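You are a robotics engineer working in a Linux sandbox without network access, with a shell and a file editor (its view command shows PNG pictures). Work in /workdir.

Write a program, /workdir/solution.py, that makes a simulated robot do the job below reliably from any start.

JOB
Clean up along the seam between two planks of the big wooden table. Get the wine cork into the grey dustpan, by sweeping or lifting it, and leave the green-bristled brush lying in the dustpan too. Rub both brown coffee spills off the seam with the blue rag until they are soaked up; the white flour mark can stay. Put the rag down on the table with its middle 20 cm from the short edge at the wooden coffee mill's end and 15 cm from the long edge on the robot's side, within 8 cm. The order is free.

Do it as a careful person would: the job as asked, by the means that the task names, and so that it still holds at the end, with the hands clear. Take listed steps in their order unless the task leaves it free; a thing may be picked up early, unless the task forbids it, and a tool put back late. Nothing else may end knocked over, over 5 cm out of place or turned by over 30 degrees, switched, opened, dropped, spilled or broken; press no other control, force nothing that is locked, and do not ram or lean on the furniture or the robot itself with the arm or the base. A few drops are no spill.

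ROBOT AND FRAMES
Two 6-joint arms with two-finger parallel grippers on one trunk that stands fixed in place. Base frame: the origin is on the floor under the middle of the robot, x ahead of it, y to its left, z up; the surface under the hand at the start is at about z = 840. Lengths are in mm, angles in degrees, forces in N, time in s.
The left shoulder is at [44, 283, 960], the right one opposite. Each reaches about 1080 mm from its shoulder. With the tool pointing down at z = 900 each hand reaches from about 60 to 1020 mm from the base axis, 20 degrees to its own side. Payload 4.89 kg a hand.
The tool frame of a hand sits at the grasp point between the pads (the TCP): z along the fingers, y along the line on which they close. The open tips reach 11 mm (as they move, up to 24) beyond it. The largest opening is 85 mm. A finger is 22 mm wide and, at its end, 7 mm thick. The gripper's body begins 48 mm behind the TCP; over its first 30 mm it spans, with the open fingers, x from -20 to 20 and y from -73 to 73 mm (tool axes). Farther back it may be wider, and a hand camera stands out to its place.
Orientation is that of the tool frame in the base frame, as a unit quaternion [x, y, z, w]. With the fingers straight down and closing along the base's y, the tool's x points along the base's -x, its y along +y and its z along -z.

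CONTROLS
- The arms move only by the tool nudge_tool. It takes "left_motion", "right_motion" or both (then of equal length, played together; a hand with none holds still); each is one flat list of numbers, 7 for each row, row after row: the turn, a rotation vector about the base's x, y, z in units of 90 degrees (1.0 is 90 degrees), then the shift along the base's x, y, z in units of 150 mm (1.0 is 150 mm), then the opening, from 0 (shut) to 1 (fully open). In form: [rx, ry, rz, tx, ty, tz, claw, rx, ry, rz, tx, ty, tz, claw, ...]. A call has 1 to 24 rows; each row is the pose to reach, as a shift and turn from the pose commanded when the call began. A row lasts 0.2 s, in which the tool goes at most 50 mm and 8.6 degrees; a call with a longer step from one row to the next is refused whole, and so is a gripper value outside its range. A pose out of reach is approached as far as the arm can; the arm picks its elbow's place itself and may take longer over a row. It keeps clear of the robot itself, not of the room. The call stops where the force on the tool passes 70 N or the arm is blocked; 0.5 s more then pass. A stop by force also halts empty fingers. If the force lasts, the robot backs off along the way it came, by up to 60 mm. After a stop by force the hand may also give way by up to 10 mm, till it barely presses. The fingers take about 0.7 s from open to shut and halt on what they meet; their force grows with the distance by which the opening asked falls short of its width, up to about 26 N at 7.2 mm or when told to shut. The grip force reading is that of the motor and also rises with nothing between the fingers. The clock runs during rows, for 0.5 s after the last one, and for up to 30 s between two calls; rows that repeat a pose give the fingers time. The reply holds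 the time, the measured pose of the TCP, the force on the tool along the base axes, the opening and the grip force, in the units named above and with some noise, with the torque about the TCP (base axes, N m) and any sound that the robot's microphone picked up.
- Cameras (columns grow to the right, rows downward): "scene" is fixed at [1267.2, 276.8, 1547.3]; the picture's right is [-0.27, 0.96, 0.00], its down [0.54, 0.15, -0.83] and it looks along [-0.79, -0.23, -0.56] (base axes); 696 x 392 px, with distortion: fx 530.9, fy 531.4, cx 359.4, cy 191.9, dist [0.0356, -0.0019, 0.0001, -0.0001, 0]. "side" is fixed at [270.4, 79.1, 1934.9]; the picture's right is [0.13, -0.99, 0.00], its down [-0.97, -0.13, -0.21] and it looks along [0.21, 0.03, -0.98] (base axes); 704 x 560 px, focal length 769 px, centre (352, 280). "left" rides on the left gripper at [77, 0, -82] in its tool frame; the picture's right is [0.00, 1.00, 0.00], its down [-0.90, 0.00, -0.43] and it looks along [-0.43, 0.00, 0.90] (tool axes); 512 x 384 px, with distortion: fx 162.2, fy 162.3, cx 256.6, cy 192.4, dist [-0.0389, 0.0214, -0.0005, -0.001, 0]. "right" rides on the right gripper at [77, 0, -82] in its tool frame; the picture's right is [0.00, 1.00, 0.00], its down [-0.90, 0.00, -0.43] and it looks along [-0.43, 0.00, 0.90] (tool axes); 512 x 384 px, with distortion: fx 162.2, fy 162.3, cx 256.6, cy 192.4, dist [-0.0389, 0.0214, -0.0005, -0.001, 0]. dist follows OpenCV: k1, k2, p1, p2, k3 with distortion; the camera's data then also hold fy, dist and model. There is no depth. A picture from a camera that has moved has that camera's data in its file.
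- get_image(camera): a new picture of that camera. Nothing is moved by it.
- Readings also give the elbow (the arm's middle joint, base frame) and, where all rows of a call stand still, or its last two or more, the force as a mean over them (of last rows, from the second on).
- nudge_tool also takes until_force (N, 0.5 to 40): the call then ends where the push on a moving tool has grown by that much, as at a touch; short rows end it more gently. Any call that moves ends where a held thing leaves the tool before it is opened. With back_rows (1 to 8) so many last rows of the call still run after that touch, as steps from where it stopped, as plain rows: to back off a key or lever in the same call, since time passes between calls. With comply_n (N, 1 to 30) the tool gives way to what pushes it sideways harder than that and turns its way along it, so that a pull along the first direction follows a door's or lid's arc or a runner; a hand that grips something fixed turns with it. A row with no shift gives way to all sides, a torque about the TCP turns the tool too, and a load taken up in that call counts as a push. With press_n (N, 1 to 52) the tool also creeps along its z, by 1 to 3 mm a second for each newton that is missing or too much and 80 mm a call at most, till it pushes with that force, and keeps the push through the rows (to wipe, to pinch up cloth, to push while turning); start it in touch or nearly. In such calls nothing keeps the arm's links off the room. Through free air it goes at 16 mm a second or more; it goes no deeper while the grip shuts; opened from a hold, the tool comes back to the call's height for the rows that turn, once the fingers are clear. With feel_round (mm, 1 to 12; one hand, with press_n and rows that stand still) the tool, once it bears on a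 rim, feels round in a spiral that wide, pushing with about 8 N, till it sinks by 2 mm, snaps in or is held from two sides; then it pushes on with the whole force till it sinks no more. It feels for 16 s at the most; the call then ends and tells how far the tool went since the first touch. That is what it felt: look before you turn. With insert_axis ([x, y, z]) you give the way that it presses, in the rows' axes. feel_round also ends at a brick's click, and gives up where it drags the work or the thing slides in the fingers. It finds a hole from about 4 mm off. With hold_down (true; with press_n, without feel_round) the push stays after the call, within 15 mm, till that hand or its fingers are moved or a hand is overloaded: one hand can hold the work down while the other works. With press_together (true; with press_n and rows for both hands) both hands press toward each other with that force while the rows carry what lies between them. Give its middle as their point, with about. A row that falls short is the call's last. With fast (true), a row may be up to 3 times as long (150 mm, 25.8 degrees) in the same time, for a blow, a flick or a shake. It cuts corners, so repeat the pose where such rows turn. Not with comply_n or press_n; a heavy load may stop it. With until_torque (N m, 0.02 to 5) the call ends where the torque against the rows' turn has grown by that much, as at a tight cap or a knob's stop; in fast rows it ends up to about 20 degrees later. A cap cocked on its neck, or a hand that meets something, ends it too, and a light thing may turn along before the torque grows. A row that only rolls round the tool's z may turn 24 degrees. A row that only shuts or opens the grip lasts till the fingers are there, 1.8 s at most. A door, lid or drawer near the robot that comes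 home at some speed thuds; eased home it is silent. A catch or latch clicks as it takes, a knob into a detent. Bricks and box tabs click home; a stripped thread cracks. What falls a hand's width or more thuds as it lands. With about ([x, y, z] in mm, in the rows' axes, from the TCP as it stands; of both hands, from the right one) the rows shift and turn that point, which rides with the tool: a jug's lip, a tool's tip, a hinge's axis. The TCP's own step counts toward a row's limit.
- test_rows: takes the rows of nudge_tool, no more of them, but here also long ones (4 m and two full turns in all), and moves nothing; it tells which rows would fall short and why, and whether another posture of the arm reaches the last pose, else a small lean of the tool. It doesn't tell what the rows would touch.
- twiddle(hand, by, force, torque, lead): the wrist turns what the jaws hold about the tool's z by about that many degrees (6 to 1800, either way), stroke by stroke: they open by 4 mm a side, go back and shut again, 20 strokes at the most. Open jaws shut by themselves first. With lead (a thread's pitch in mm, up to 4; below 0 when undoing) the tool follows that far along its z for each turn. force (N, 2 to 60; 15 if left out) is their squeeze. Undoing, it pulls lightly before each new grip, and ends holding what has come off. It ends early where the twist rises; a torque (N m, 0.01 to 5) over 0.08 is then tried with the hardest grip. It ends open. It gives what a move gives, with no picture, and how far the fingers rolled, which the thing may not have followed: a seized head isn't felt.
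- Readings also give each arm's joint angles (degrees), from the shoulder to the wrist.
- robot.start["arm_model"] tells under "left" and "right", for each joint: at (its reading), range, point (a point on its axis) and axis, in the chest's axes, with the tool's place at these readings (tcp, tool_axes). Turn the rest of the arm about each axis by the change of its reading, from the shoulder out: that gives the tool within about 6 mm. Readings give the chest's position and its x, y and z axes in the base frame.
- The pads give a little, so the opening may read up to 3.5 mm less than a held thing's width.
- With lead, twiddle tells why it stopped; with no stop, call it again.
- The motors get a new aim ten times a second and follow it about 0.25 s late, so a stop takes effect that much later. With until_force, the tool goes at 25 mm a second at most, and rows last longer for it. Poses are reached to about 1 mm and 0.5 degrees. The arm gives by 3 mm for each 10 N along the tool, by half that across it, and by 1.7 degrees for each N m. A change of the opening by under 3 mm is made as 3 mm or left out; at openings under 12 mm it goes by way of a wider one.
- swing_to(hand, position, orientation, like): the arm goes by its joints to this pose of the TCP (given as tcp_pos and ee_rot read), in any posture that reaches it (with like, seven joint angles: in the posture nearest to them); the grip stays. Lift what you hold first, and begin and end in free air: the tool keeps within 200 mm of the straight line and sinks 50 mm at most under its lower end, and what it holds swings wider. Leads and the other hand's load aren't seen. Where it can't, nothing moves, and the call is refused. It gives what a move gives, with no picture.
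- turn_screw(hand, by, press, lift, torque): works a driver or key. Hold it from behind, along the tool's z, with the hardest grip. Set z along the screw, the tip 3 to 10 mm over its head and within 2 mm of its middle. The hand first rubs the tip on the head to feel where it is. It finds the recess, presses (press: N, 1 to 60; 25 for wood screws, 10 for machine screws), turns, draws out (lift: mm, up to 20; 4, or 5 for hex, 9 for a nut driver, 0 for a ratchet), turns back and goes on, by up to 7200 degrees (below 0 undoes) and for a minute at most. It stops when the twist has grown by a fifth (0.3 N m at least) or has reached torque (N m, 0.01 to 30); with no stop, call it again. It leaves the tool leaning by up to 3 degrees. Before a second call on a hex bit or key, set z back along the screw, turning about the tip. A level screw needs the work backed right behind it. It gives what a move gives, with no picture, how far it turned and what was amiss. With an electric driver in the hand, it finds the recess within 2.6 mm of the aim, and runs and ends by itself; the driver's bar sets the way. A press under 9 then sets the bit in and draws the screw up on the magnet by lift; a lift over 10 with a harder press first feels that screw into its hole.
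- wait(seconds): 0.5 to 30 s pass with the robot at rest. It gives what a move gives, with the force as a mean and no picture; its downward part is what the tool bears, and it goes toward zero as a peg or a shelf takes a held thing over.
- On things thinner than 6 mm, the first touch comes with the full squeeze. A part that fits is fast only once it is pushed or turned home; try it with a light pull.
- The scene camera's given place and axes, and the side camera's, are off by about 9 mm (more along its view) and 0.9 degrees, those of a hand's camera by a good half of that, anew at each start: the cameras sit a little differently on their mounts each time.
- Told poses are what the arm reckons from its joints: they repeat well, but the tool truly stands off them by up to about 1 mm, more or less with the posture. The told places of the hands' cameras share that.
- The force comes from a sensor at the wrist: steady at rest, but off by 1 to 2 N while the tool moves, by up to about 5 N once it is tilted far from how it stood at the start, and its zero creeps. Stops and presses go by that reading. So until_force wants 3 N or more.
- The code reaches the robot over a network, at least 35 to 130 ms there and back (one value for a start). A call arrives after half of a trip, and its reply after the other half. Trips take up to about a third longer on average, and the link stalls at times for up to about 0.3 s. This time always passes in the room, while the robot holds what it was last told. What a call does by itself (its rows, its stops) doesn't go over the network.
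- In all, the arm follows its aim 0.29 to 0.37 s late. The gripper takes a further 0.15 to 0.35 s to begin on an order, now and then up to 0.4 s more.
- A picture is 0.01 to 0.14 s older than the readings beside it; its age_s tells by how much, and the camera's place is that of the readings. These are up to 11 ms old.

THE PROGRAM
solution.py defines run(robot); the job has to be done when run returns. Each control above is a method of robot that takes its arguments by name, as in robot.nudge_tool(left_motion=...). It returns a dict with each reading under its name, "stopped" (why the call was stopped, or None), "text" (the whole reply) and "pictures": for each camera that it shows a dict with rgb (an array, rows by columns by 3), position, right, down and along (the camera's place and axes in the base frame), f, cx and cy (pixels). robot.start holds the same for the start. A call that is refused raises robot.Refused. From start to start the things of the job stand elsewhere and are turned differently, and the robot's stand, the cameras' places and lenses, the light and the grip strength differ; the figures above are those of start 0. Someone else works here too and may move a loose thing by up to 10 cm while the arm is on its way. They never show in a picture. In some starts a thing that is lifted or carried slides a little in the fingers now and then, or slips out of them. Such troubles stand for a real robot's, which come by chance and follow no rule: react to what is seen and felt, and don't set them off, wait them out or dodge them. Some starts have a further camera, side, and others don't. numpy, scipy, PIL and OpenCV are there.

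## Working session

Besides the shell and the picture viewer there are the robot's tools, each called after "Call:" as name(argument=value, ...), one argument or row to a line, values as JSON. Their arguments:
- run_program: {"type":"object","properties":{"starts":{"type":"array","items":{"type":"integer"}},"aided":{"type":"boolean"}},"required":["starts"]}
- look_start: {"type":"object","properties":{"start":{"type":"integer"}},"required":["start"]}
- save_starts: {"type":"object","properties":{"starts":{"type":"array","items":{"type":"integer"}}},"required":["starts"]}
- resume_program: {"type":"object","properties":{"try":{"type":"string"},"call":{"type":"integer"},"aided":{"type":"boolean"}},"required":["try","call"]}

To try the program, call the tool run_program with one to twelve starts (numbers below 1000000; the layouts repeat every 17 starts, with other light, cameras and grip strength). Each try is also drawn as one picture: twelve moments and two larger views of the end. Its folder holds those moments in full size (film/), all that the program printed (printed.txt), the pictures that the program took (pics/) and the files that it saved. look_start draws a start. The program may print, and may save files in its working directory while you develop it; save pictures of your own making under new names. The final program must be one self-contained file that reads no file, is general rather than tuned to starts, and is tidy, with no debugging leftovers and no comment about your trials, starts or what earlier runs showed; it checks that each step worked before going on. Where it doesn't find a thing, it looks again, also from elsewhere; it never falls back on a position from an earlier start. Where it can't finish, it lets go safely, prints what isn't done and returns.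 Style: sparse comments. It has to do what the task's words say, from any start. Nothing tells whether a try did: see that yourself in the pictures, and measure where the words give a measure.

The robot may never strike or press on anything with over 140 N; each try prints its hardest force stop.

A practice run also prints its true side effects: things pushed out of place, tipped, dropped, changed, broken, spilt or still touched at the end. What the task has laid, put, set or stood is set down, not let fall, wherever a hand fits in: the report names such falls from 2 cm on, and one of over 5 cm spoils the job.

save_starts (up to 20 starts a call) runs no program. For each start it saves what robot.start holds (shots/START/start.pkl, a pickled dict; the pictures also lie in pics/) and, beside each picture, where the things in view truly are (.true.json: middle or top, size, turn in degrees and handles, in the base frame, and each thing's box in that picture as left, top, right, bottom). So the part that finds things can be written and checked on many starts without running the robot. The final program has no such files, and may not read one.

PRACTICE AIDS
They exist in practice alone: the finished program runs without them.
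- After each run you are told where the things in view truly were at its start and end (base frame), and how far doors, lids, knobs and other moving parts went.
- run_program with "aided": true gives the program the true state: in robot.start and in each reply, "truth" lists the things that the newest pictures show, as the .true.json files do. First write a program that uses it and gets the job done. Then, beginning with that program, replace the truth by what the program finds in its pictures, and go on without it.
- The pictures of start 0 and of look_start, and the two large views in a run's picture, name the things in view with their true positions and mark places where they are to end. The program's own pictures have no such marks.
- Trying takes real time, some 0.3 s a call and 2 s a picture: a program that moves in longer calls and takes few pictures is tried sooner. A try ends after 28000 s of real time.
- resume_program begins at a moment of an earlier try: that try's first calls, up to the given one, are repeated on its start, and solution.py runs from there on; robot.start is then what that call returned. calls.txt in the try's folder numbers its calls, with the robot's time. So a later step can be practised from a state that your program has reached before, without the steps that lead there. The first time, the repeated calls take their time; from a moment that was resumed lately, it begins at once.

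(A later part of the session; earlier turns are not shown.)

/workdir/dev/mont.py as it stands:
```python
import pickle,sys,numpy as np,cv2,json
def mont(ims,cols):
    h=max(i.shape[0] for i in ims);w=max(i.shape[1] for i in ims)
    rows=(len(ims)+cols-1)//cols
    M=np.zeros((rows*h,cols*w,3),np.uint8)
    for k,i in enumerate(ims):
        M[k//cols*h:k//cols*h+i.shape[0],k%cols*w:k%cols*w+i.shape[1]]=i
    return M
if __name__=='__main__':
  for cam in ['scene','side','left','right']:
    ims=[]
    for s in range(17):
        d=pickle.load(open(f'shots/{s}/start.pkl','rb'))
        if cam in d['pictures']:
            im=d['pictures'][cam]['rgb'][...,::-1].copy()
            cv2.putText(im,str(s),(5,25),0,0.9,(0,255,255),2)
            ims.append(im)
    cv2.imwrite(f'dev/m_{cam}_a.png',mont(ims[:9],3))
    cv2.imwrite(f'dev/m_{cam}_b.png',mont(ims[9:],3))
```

View /workdir/dev/m_scene_a.png

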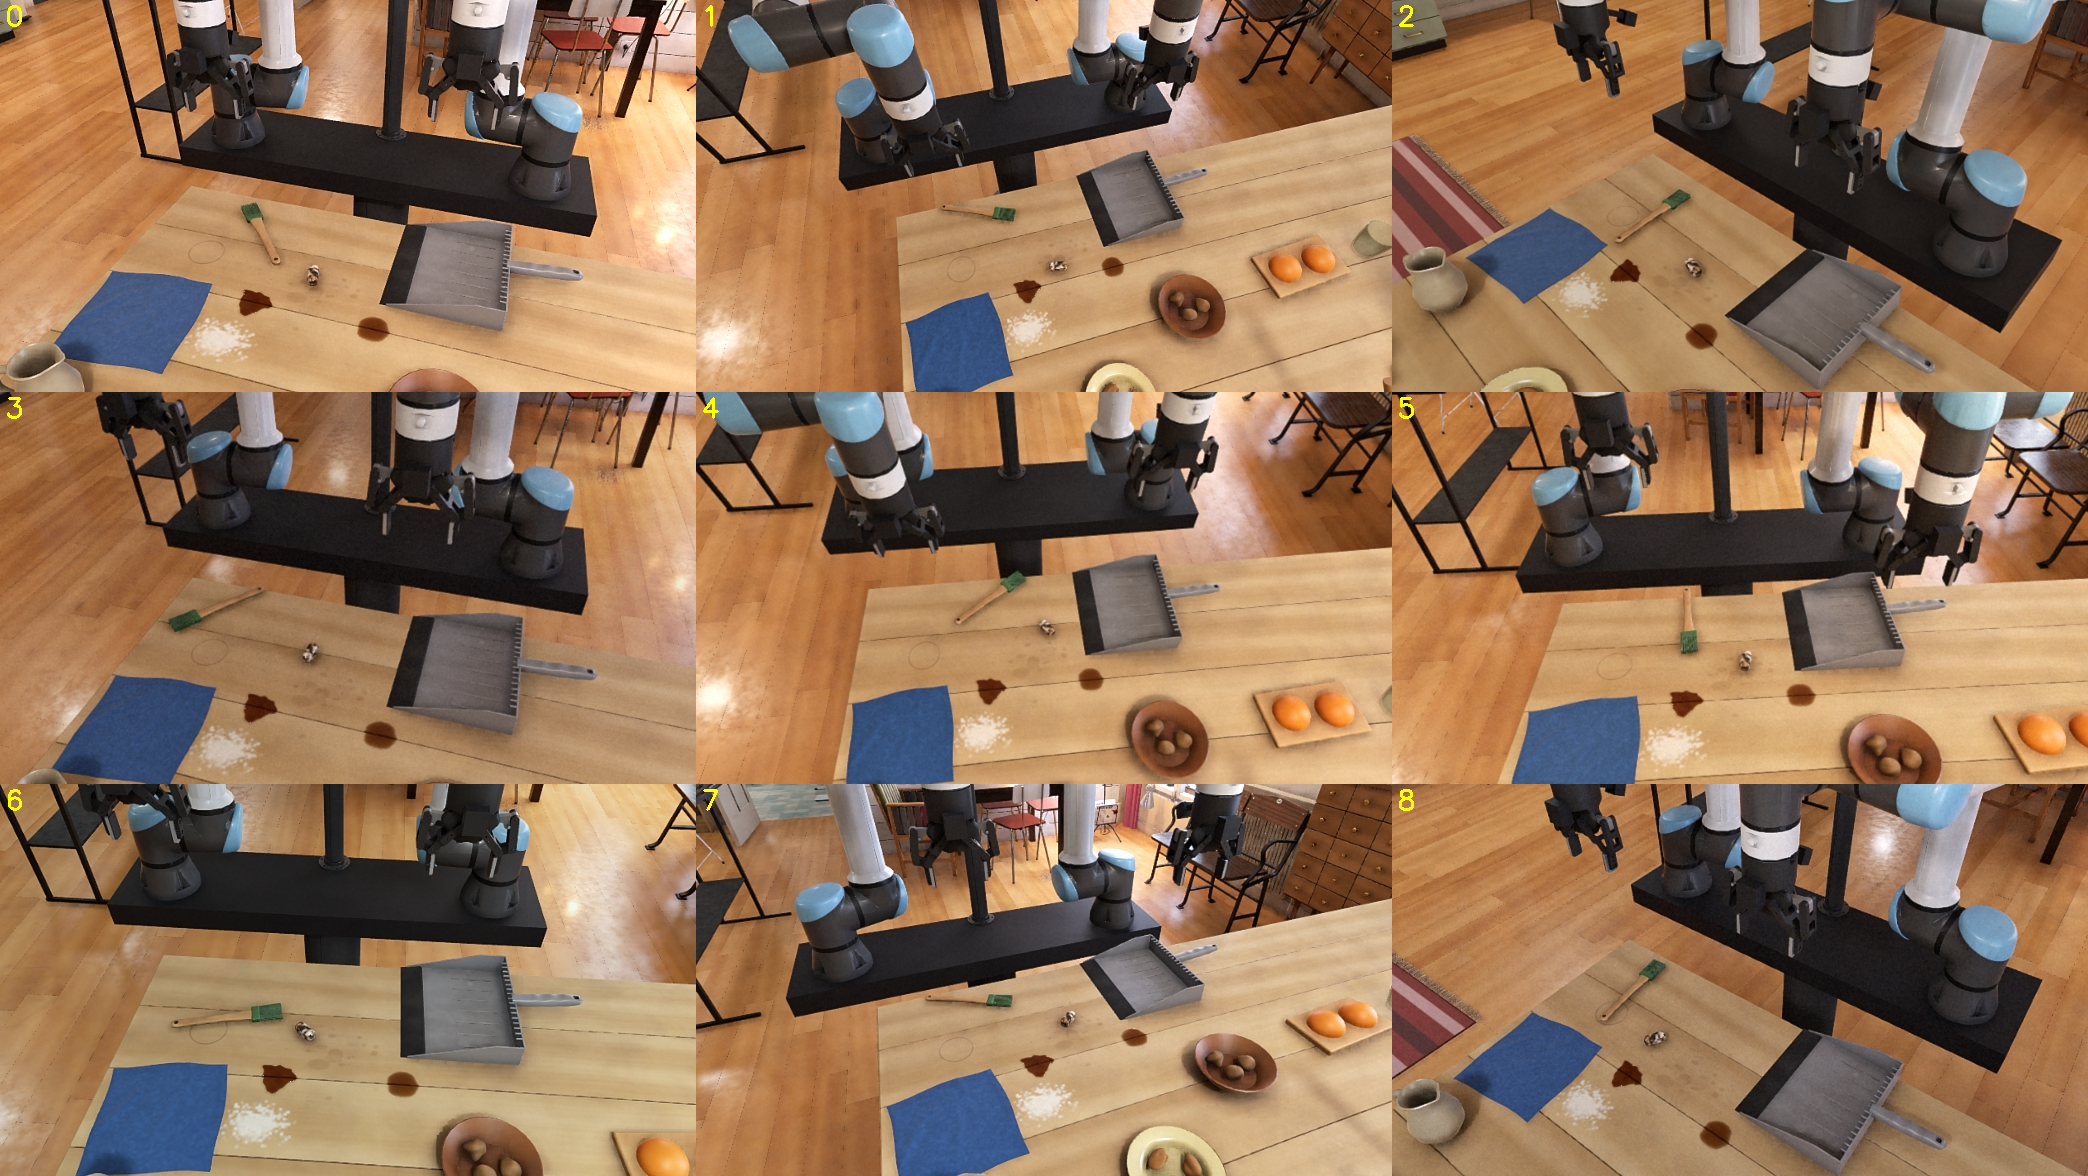

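View /workdir/dev/m_side_a.png

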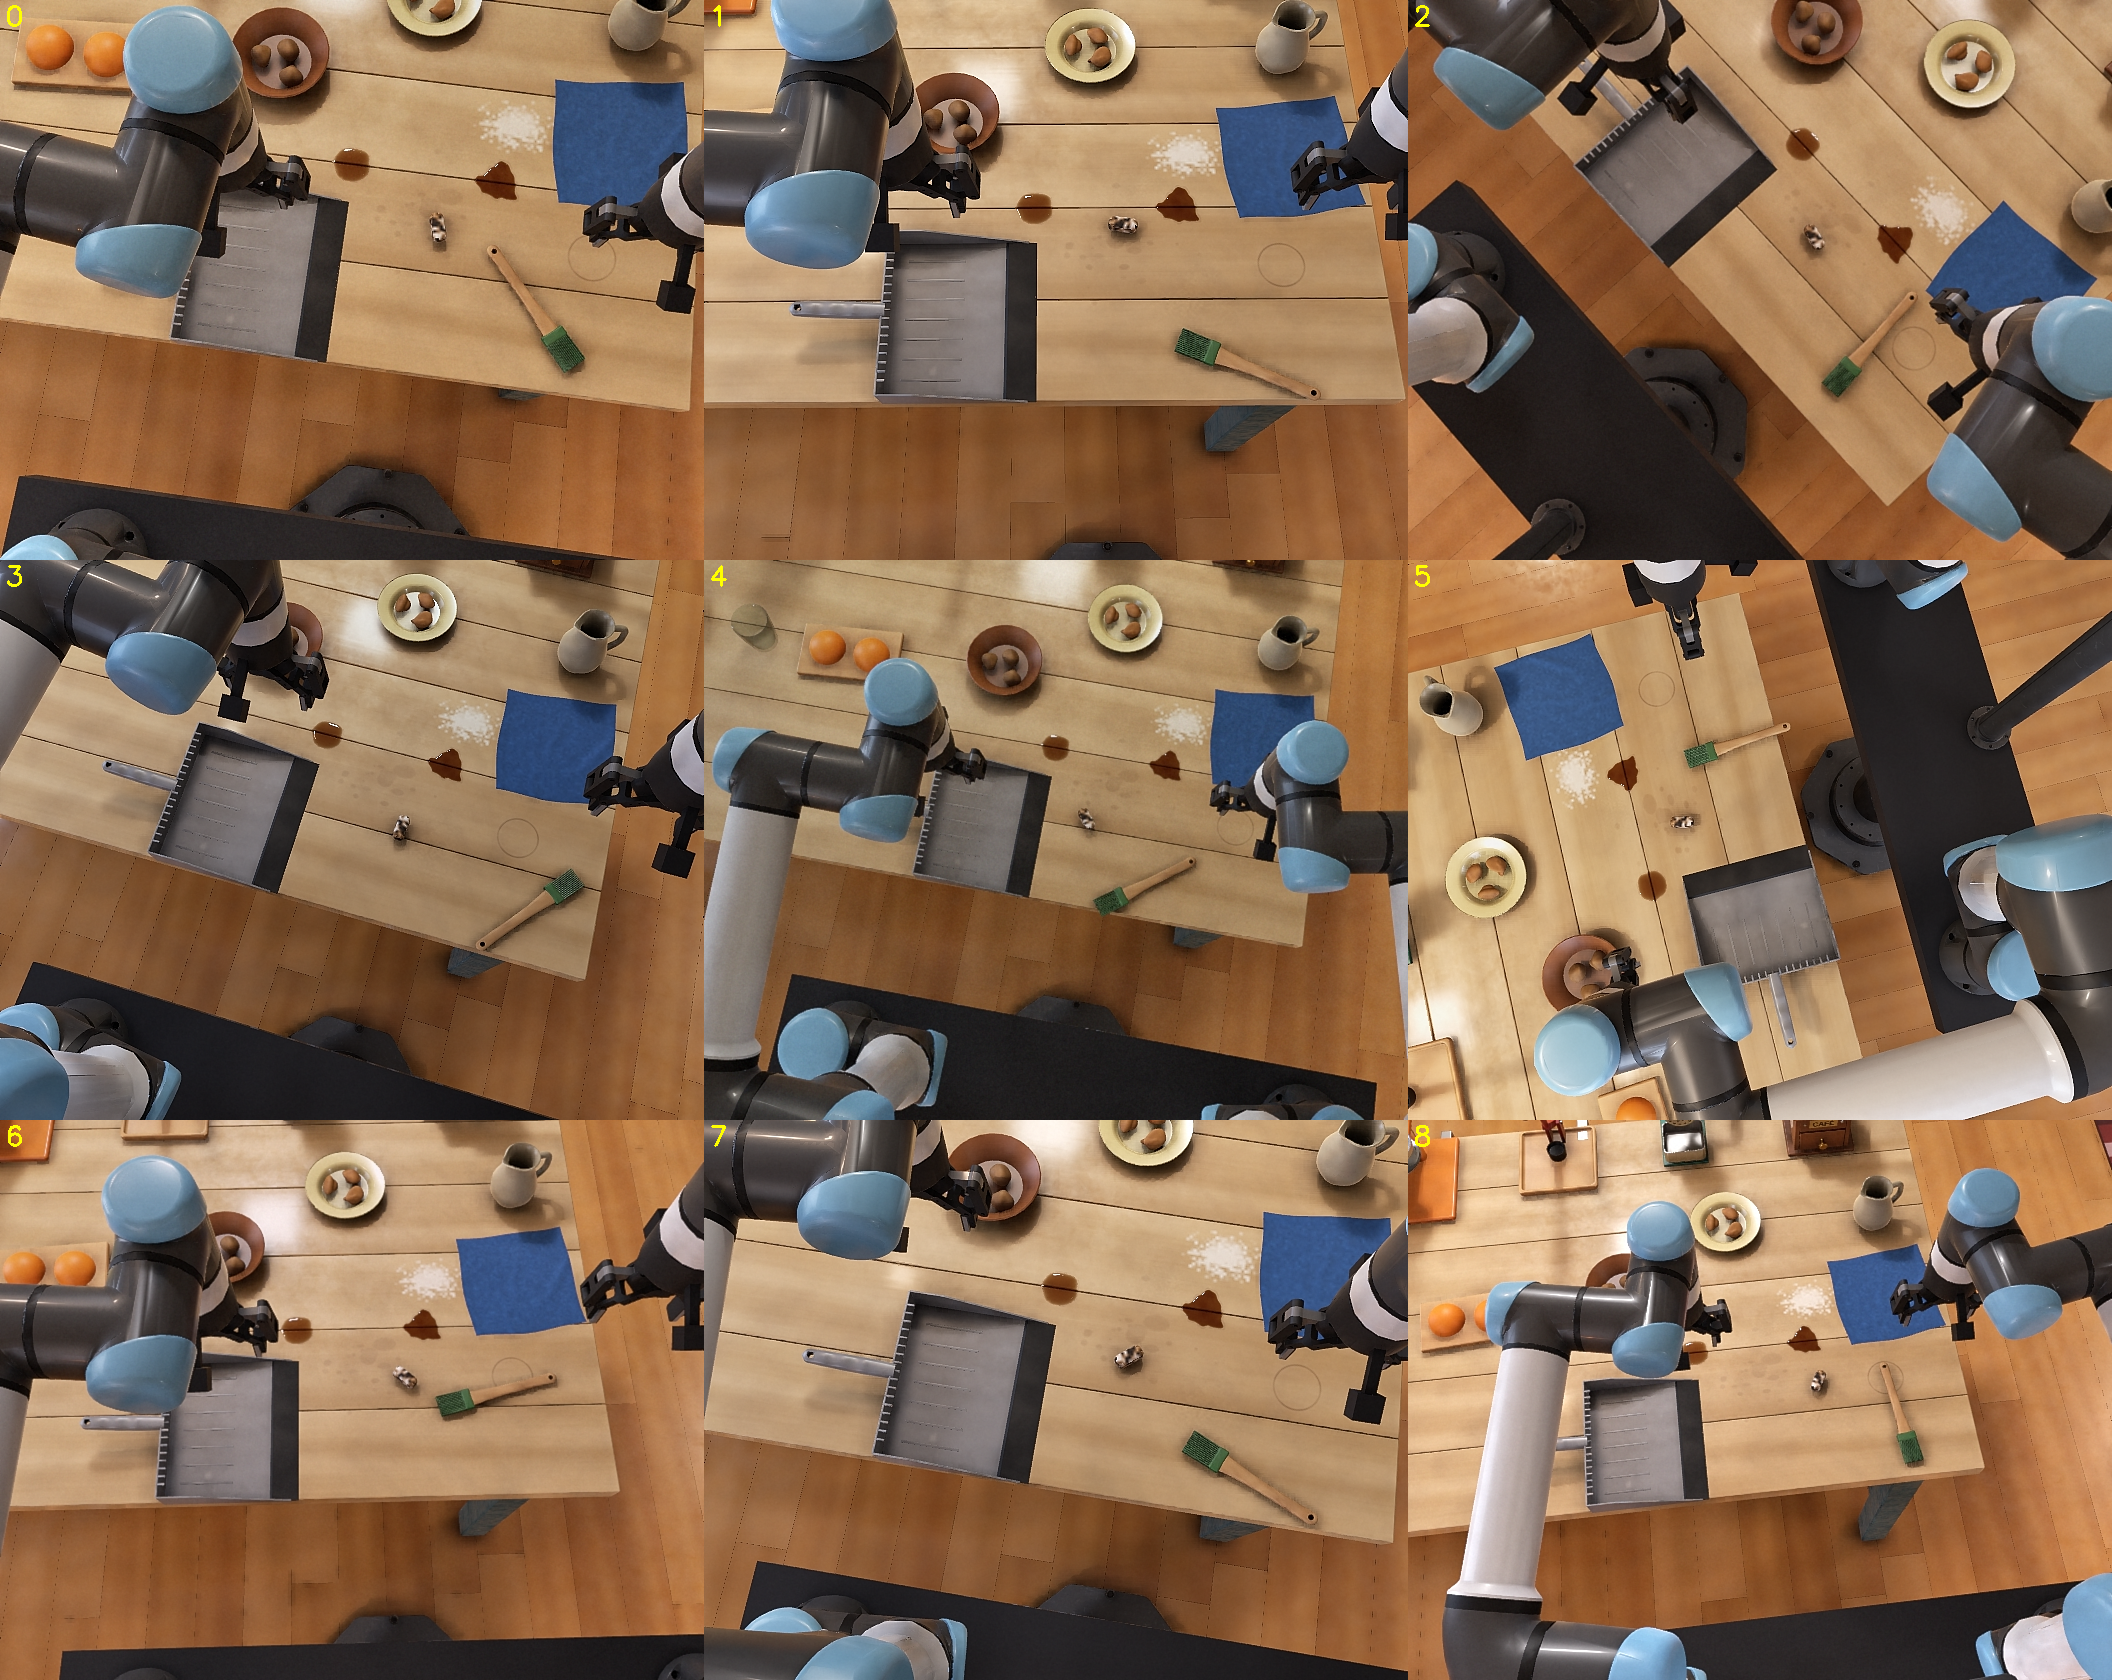

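View /workdir/dev/m_scene_b.png

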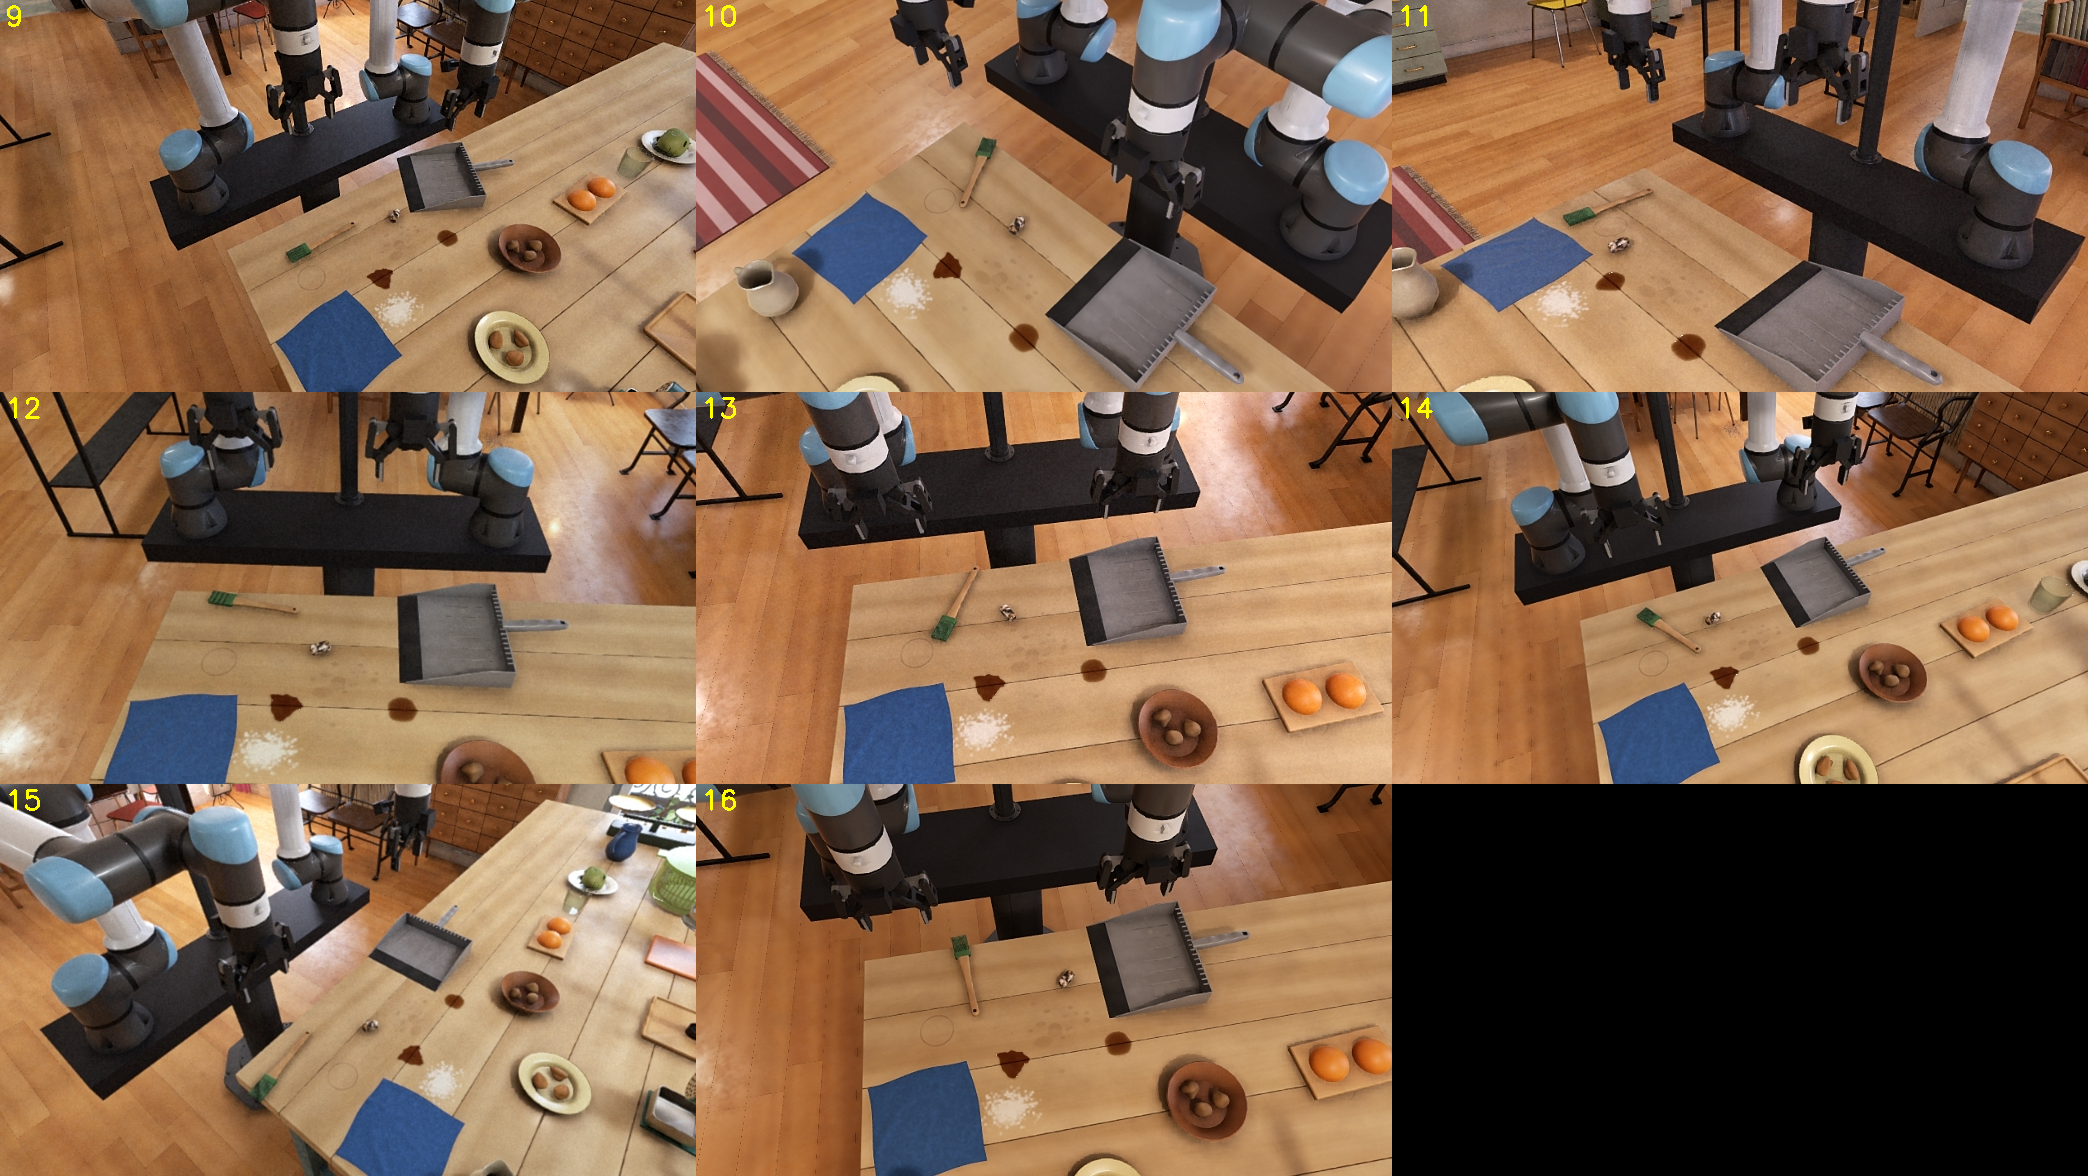

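View /workdir/dev/m_right_b.png

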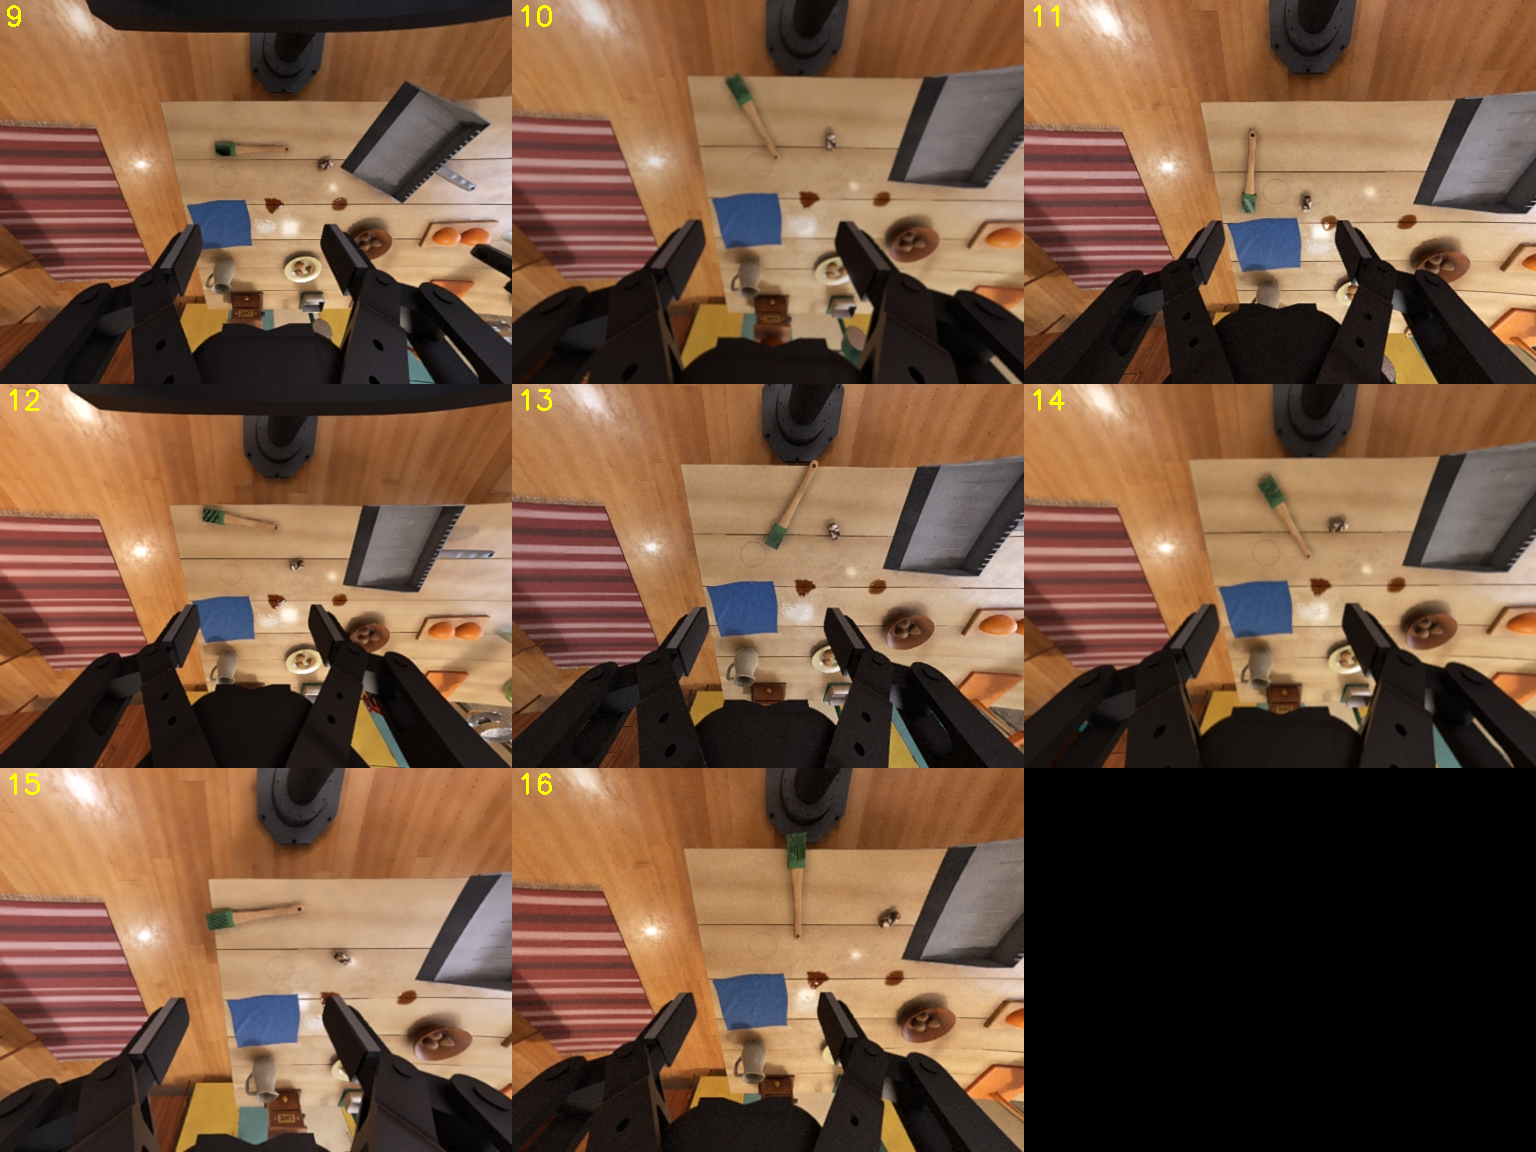

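```bash
cd /workdir; cat > dev/geo.py <<'E'
import numpy as np,cv2,pickle,json,glob
from mont import mont
def project(p,P):
    d=np.asarray(P,float)-p['position']
    z=d@p['along']; x=d@p['right']/z; y=d@p['down']/z
    k=p.get('dist')
    if k is not None:
        r2=x*x+y*y; s=1+k[0]*r2+k[1]*r2**2+k[4]*r2**3
        x,y=x*s+2*k[2]*x*y+k[3]*(r2+2*x*x), y*s+k[2]*(r2+2*y*y)+2*k[3]*x*y
    u=p['cx']+p['f']*x; v=p['cy']+p.get('fy',p['f'])*y
    return np.where(z>1,u,-1e4),np.where(z>1,v,-1e4)
def ortho(p,x0,x1,y0,y1,z=840,res=1.):
    X,Y=np.meshgrid(np.arange(x1,x0,-res),np.arange(y1,y0,-res),indexing='ij')
    u,v=project(p,np.stack([X,Y,np.full_like(X,z)],-1))
    return cv2.remap(p['rgb'],u.astype('f4'),v.astype('f4'),cv2.INTER_CUBIC)
def load(s): return pickle.load(open(f'/workdir/shots/{s}/start.pkl','rb'))
def truth(s):
    T={}
    for f in glob.glob(f'/workdir/shots/{s}/pics/*.true.json'):
        for t in json.load(open(f))['things']: T[t['name']]=t
    return T
def loadpic(f):
    p=json.load(open(f.replace('.png','.json')))
    for k in ('position','right','down','along','dist'):
        if k in p: p[k]=np.array(p[k],float)
    p['rgb']=cv2.imread(f)[...,::-1].copy()
    return p
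E
cd dev; python3 - <<'E'
from geo import *
ims=[]
for s,c in [(1,'side'),(1,'scene'),(1,'right'),(1,'left')]:
    im=ortho(load(s)['pictures'][c],330,1000,-430,530)[...,::-1].copy()
    for x in range(400,1000,100): cv2.line(im,(0,1000-x),(15,1000-x),(0,255,0)); cv2.putText(im,str(x),(16,1000-x),0,.4,(0,255,0))
    for y in range(-400,530,100): cv2.line(im,(530-y,655),(530-y,670),(0,255,0)); cv2.putText(im,str(y),(530-y,650),0,.4,(0,255,0))
    ims.append(im)
cv2.imwrite('o.png',mont(ims,2))
for s in range(17):
    d=load(s)
    p=d['pictures']['right']; print(s,list(d['pictures']),np.round(p['position']-d['right_tcp_pos']),p['along'],p['f'],d['right_ee_rot'],d['left_ee_rot'])
E
```

```text
0 ['scene', 'right', 'left', 'side'] [-77.  -0.  82.] [ 0.4314 -0.001  -0.9021] 162.2 [0.001, 1.0, -0.001, 0.001] [0.001, 1.0, 0.0, 0.0]
1 ['scene', 'right', 'left', 'side'] [-78.   0.  82.] [ 4.308e-01  9.000e-04 -9.024e-01] 162.2 [0.0, 1.0, 0.0, 0.001] [0.0, 1.0, 0.0, 0.0]
2 ['scene', 'right', 'left', 'side'] [-77.  -0.  82.] [ 4.304e-01  2.000e-04 -9.026e-01] 162.2 [-0.001, 1.0, 0.0, 0.0] [-0.001, 1.0, -0.001, 0.0]
3 ['scene', 'right', 'left', 'side'] [-78.   0.  82.] [ 4.309e-01  8.000e-04 -9.024e-01] 162.2 [0.0, 1.0, 0.0, 0.0] [0.0, 1.0, 0.0, 0.001]
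4 ['scene', 'right', 'left', 'side'] [-77.   1.  82.] [ 0.4311  0.0014 -0.9023] 162.2 [0.0, 1.0, 0.0, 0.001] [0.001, 1.0, 0.0, -0.001]
5 ['scene', 'right', 'left', 'side'] [-77.   1.  82.] [ 4.314e-01 -5.000e-04 -9.022e-01] 162.2 [0.0, 1.0, 0.0, 0.001] [0.001, 1.0, 0.0, 0.0]
6 ['scene', 'right', 'left', 'side'] [-77.   0.  82.] [ 4.317e-01  8.000e-04 -9.020e-01] 162.2 [0.0, 1.0, 0.001, 0.0] [0.0, 1.0, 0.0, 0.0]
7 ['scene', 'right', 'left', 'side'] [-77.  -0.  81.] [ 4.304e-01  2.000e-04 -9.026e-01] 162.2 [-0.001, 1.0, 0.0, 0.0] [0.0, 1.0, 0.0, 0.0]
8 ['scene', 'right', 'left', 'side'] [-77.  -1.  82.] [ 4.304e-01 -2.000e-04 -9.026e-01] 162.2 [0.0, 1.0, 0.0, 0.0] [0.0, 1.0, 0.0, -0.002]
9 ['scene', 'right', 'left', 'side'] [-77.  -0.  82.] [ 4.311e-01 -5.000e-04 -9.023e-01] 162.2 [0.0, 1.0, 0.0, 0.0] [0.0, 1.0, 0.0, 0.0]
10 ['scene', 'right', 'left', 'side'] [-76.  -0.  82.] [ 0.4289  0.0012 -0.9034] 162.2 [0.0, 1.0, 0.0, 0.0] [-0.001, 1.0, 0.0, 0.0]
11 ['scene', 'right', 'left', 'side'] [-78.   0.  82.] [ 0.4299 -0.     -0.9029] 162.2 [0.0, 1.0, 0.0, 0.0] [0.0, 1.0, 0.0, 0.0]
12 ['scene', 'right', 'left', 'side'] [-78.  -0.  81.] [ 0.4307  0.0026 -0.9025] 162.2 [0.0, 1.0, 0.001, 0.001] [0.001, 1.0, -0.001, 0.0]
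13 ['scene', 'right', 'left', 'side'] [-77.   0.  82.] [ 0.4285 -0.0016 -0.9035] 162.2 [0.0, 1.0, 0.0, 0.0] [0.0, 1.0, 0.0, 0.0]
14 ['scene', 'right', 'left', 'side'] [-77.   1.  82.] [ 4.298e-01  3.000e-04 -9.029e-01] 162.2 [0.0, 1.0, 0.0, 0.0] [0.0, 1.0, 0.0, 0.0]
15 ['scene', 'right', 'left', 'side'] [-77.   1.  82.] [ 4.294e-01 -7.000e-04 -9.031e-01] 162.2 [0.0, 1.0, 0.0, 0.0] [-0.001, 1.0, -0.001, 0.0]
16 ['scene', 'right', 'left', 'side'] [-77.   1.  82.] [ 4.320e-01 -8.000e-04 -9.018e-01] 162.2 [0.0, 1.0, 0.0, 0.0] [0.0, 1.0, 0.0, 0.0]
```

View /workdir/dev/o.png

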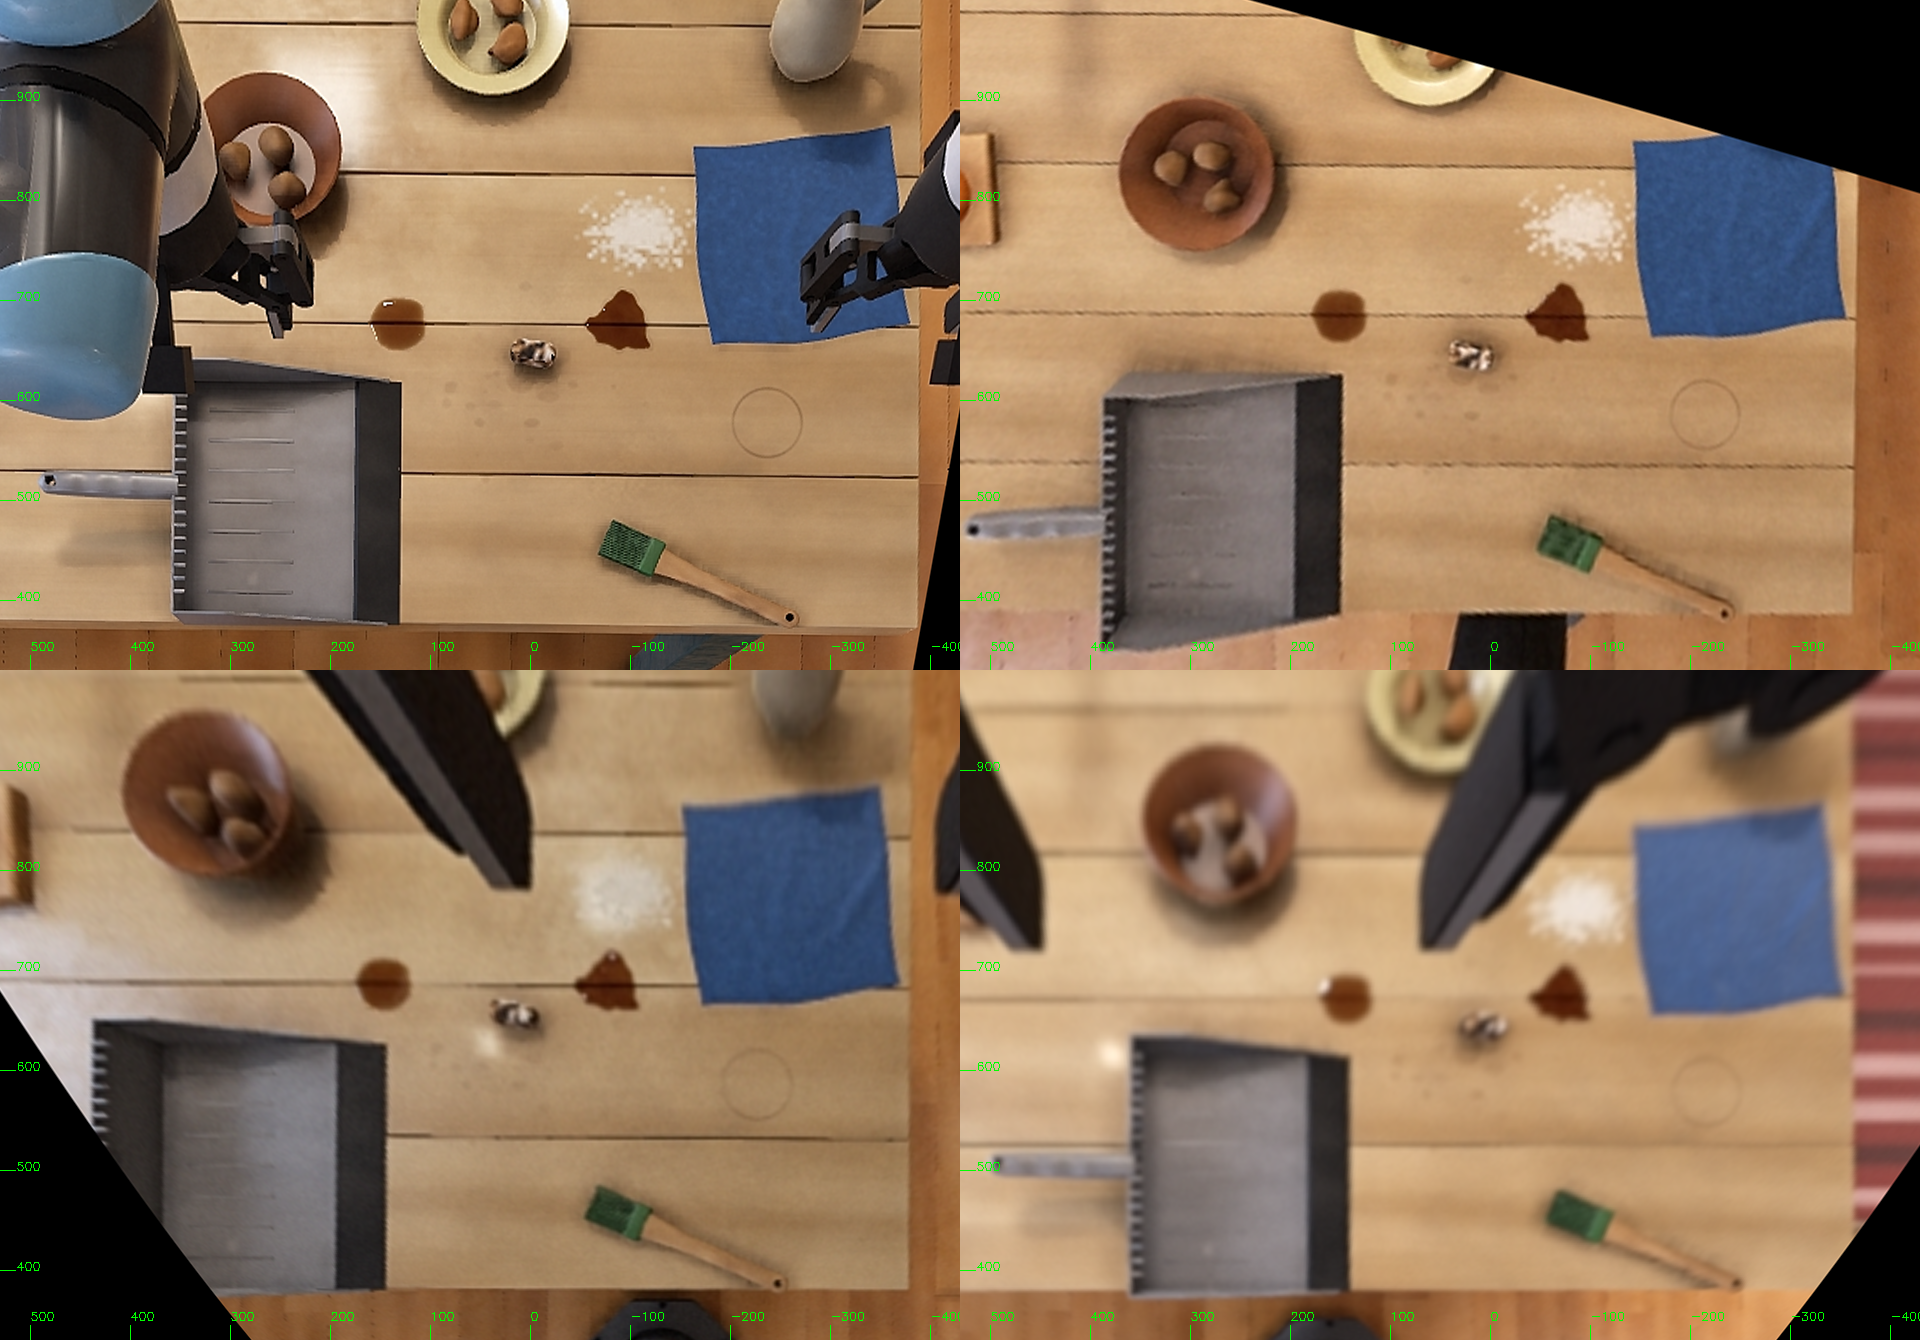

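```bash
cd /workdir; cat > dev/base.py <<'E'
import numpy as np, cv2
from scipy.spatial.transform import Rotation as Rot

def down(yaw):
    return Rot.from_euler('z', yaw, degrees=True) * Rot.from_quat([0, 1, 0, 0])

class Arm:
    def __init__(s, robot, side, shared):
        s.robot, s.side, s.sh = robot, side, shared
        s.claw = min(1.0, s.r('grip_width') / 85)
    def r(s, k): return s.sh['last'][s.side + '_' + k]
    @property
    def pos(s): return np.array(s.r('tcp_pos'), float)
    @property
    def rot(s): return Rot.from_quat(s.r('ee_rot'))
    @property
    def yaw(s):
        y = s.rot.apply([0, 1, 0]); return np.degrees(np.arctan2(-y[0], y[1]))
    def send(s, rows, **kw):
        rep = s.robot.nudge_tool(**{s.side + '_motion': [float(v) for r in rows for v in r]}, **kw)
        s.sh['last'] = rep
        print(f"t={rep['time']:.1f} {s.side} pos={s.r('tcp_pos')} yaw={s.yaw:.0f} F={s.r('wrist_force')} w={s.r('grip_width')} g={s.r('grasp_force')} stop={rep['stopped']} {kw}")
        return rep
    def move(s, pos=None, yaw=None, claw=None, step=40., **kw):
        if claw is not None: s.claw = claw
        while True:
            d = np.zeros(3) if pos is None else np.array(pos, float) - s.pos
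            dy = 0 if yaw is None else yaw - s.yaw
            n = int(max(1, np.ceil(np.linalg.norm(d) / step), np.ceil(abs(dy) / 8)))
            m = min(n, 24); y0 = s.yaw; r0 = s.rot
            rows = []
            for i in range(1, m + 1):
                rv = (down(y0 + dy * i / n) * r0.inv()).as_rotvec(degrees=True) / 90
                rows.append([*rv, *(d * i / n / 150), s.claw])
            rep = s.send(rows, **kw)
            if m == n or rep['stopped']: return rep
    def grip(s, claw, n=2, **kw):
        s.claw = claw
        return s.send([[0, 0, 0, 0, 0, 0, claw]] * n, **kw)
    def path(s, offs, **kw):
        return s.send([[0, 0, 0, *(np.array(o) / 150), s.claw] for o in offs], **kw)
def wrap(a, lo=-90, per=180): return (a - lo) % per + lo
E
cat dev/base.py > solution.py; cat >> solution.py <<'E'

def run(robot):
    sh = {'last': robot.start}
    L, R = Arm(robot, 'left', sh), Arm(robot, 'right', sh)
    T = {t['name']: t for t in robot.start['truth']['things']} if isinstance(robot.start['truth'], dict) else {t['name']: t for t in robot.start['truth']}
    rep = L.move([520, 560, 1180], -60)
    print(rep['text'], list(rep['pictures']))
    pan = T['dustpan']; a = np.radians(pan['yaw']); u = np.array([np.cos(a), np.sin(a)]); v = np.array([-u[1], u[0]])
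    pc = np.array(pan['centre'][:2])
    c = T['cork']; y = wrap(c['yaw'])
    R.move([*c['centre'][:2], 960], y, claw=0.6)
    robot.get_image(camera='right')
    R.move([*c['centre'][:2], 866], y, step=25)
    R.grip(0); 
    R.move([*c['centre'][:2], 960], y)
    robot.get_image(camera='right')
    p = pc + u * 10 + v * 0
    R.move([*p, 960], 0)
    R.move([*p, 885], 0)
    R.move([*p, 855], 0, step=4, until_force=4)
    R.grip(0.5)
    R.move([*p, 1000], 0)
    robot.get_image(camera='right')
    b = T['pastry brush']; y = wrap(b['yaw'])
    g = np.array(b['centre'][:2])
    R.move([*g, 1000], y, claw=0.55)
    R.move([*g, 960], y)
    robot.get_image(camera='right')
    R.move([*g, 875], y, step=25)
    R.move([*g, 850], y, step=4, until_force=4)
    R.move(R.pos + [0, 0, 5], y)
    R.grip(0)
    R.move([*g, 960], y)
    robot.get_image(camera='right')
    p = pc + u * 65
    R.move([*p, 960], 0)
    R.move([*p, 885], 0)
    R.move([*p, 855], 0, step=4, until_force=4)
    R.grip(0.45)
    R.move([*p, 1000], 0)
    robot.get_image(camera='right')
    g = np.array(T['blue rag']['centre'][:2])
    R.move([*g, 1000], 0, claw=0.8)
    R.move([*g, 875], 0)
    R.move([*g, 845], 0, step=4, until_force=4)
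    rep = R.grip(0, n=6, press_n=8)
    print(rep['text'])
    robot.get_image(camera='right'); robot.get_image(camera='scene')
    R.move([*g, 1050], 0)
    robot.get_image(camera='right'); robot.get_image(camera='scene')
    for s in ([680, -85], [680, 140]):
        R.move([*s, 1050], 0)
        R.move([*s, 890], 0)
        R.move([*s, 850], 0, step=4, until_force=4)
        robot.get_image(camera='right'); robot.get_image(camera='scene')
        for k in range(2):
            t = np.linspace(0, 4 * np.pi, 25)[1:]
            rep = R.path([[20 * np.sin(2*q), 35 * np.sin(q), 0] for q in t], press_n=10)
        print(rep['text'])
        R.move([*s, 1050], 0)
        robot.get_image(camera='right'); robot.get_image(camera='scene')
    R.move([530, -180, 1050], 0)
    R.move([530, -180, 880], 0)
    R.grip(0.7)
    R.move([530, -180, 1100], 0)
    rep = robot.get_image(camera='right'); print(rep['text'], rep.get('truth')); robot.get_image(camera='scene')
E
```

```text
(no output)
```

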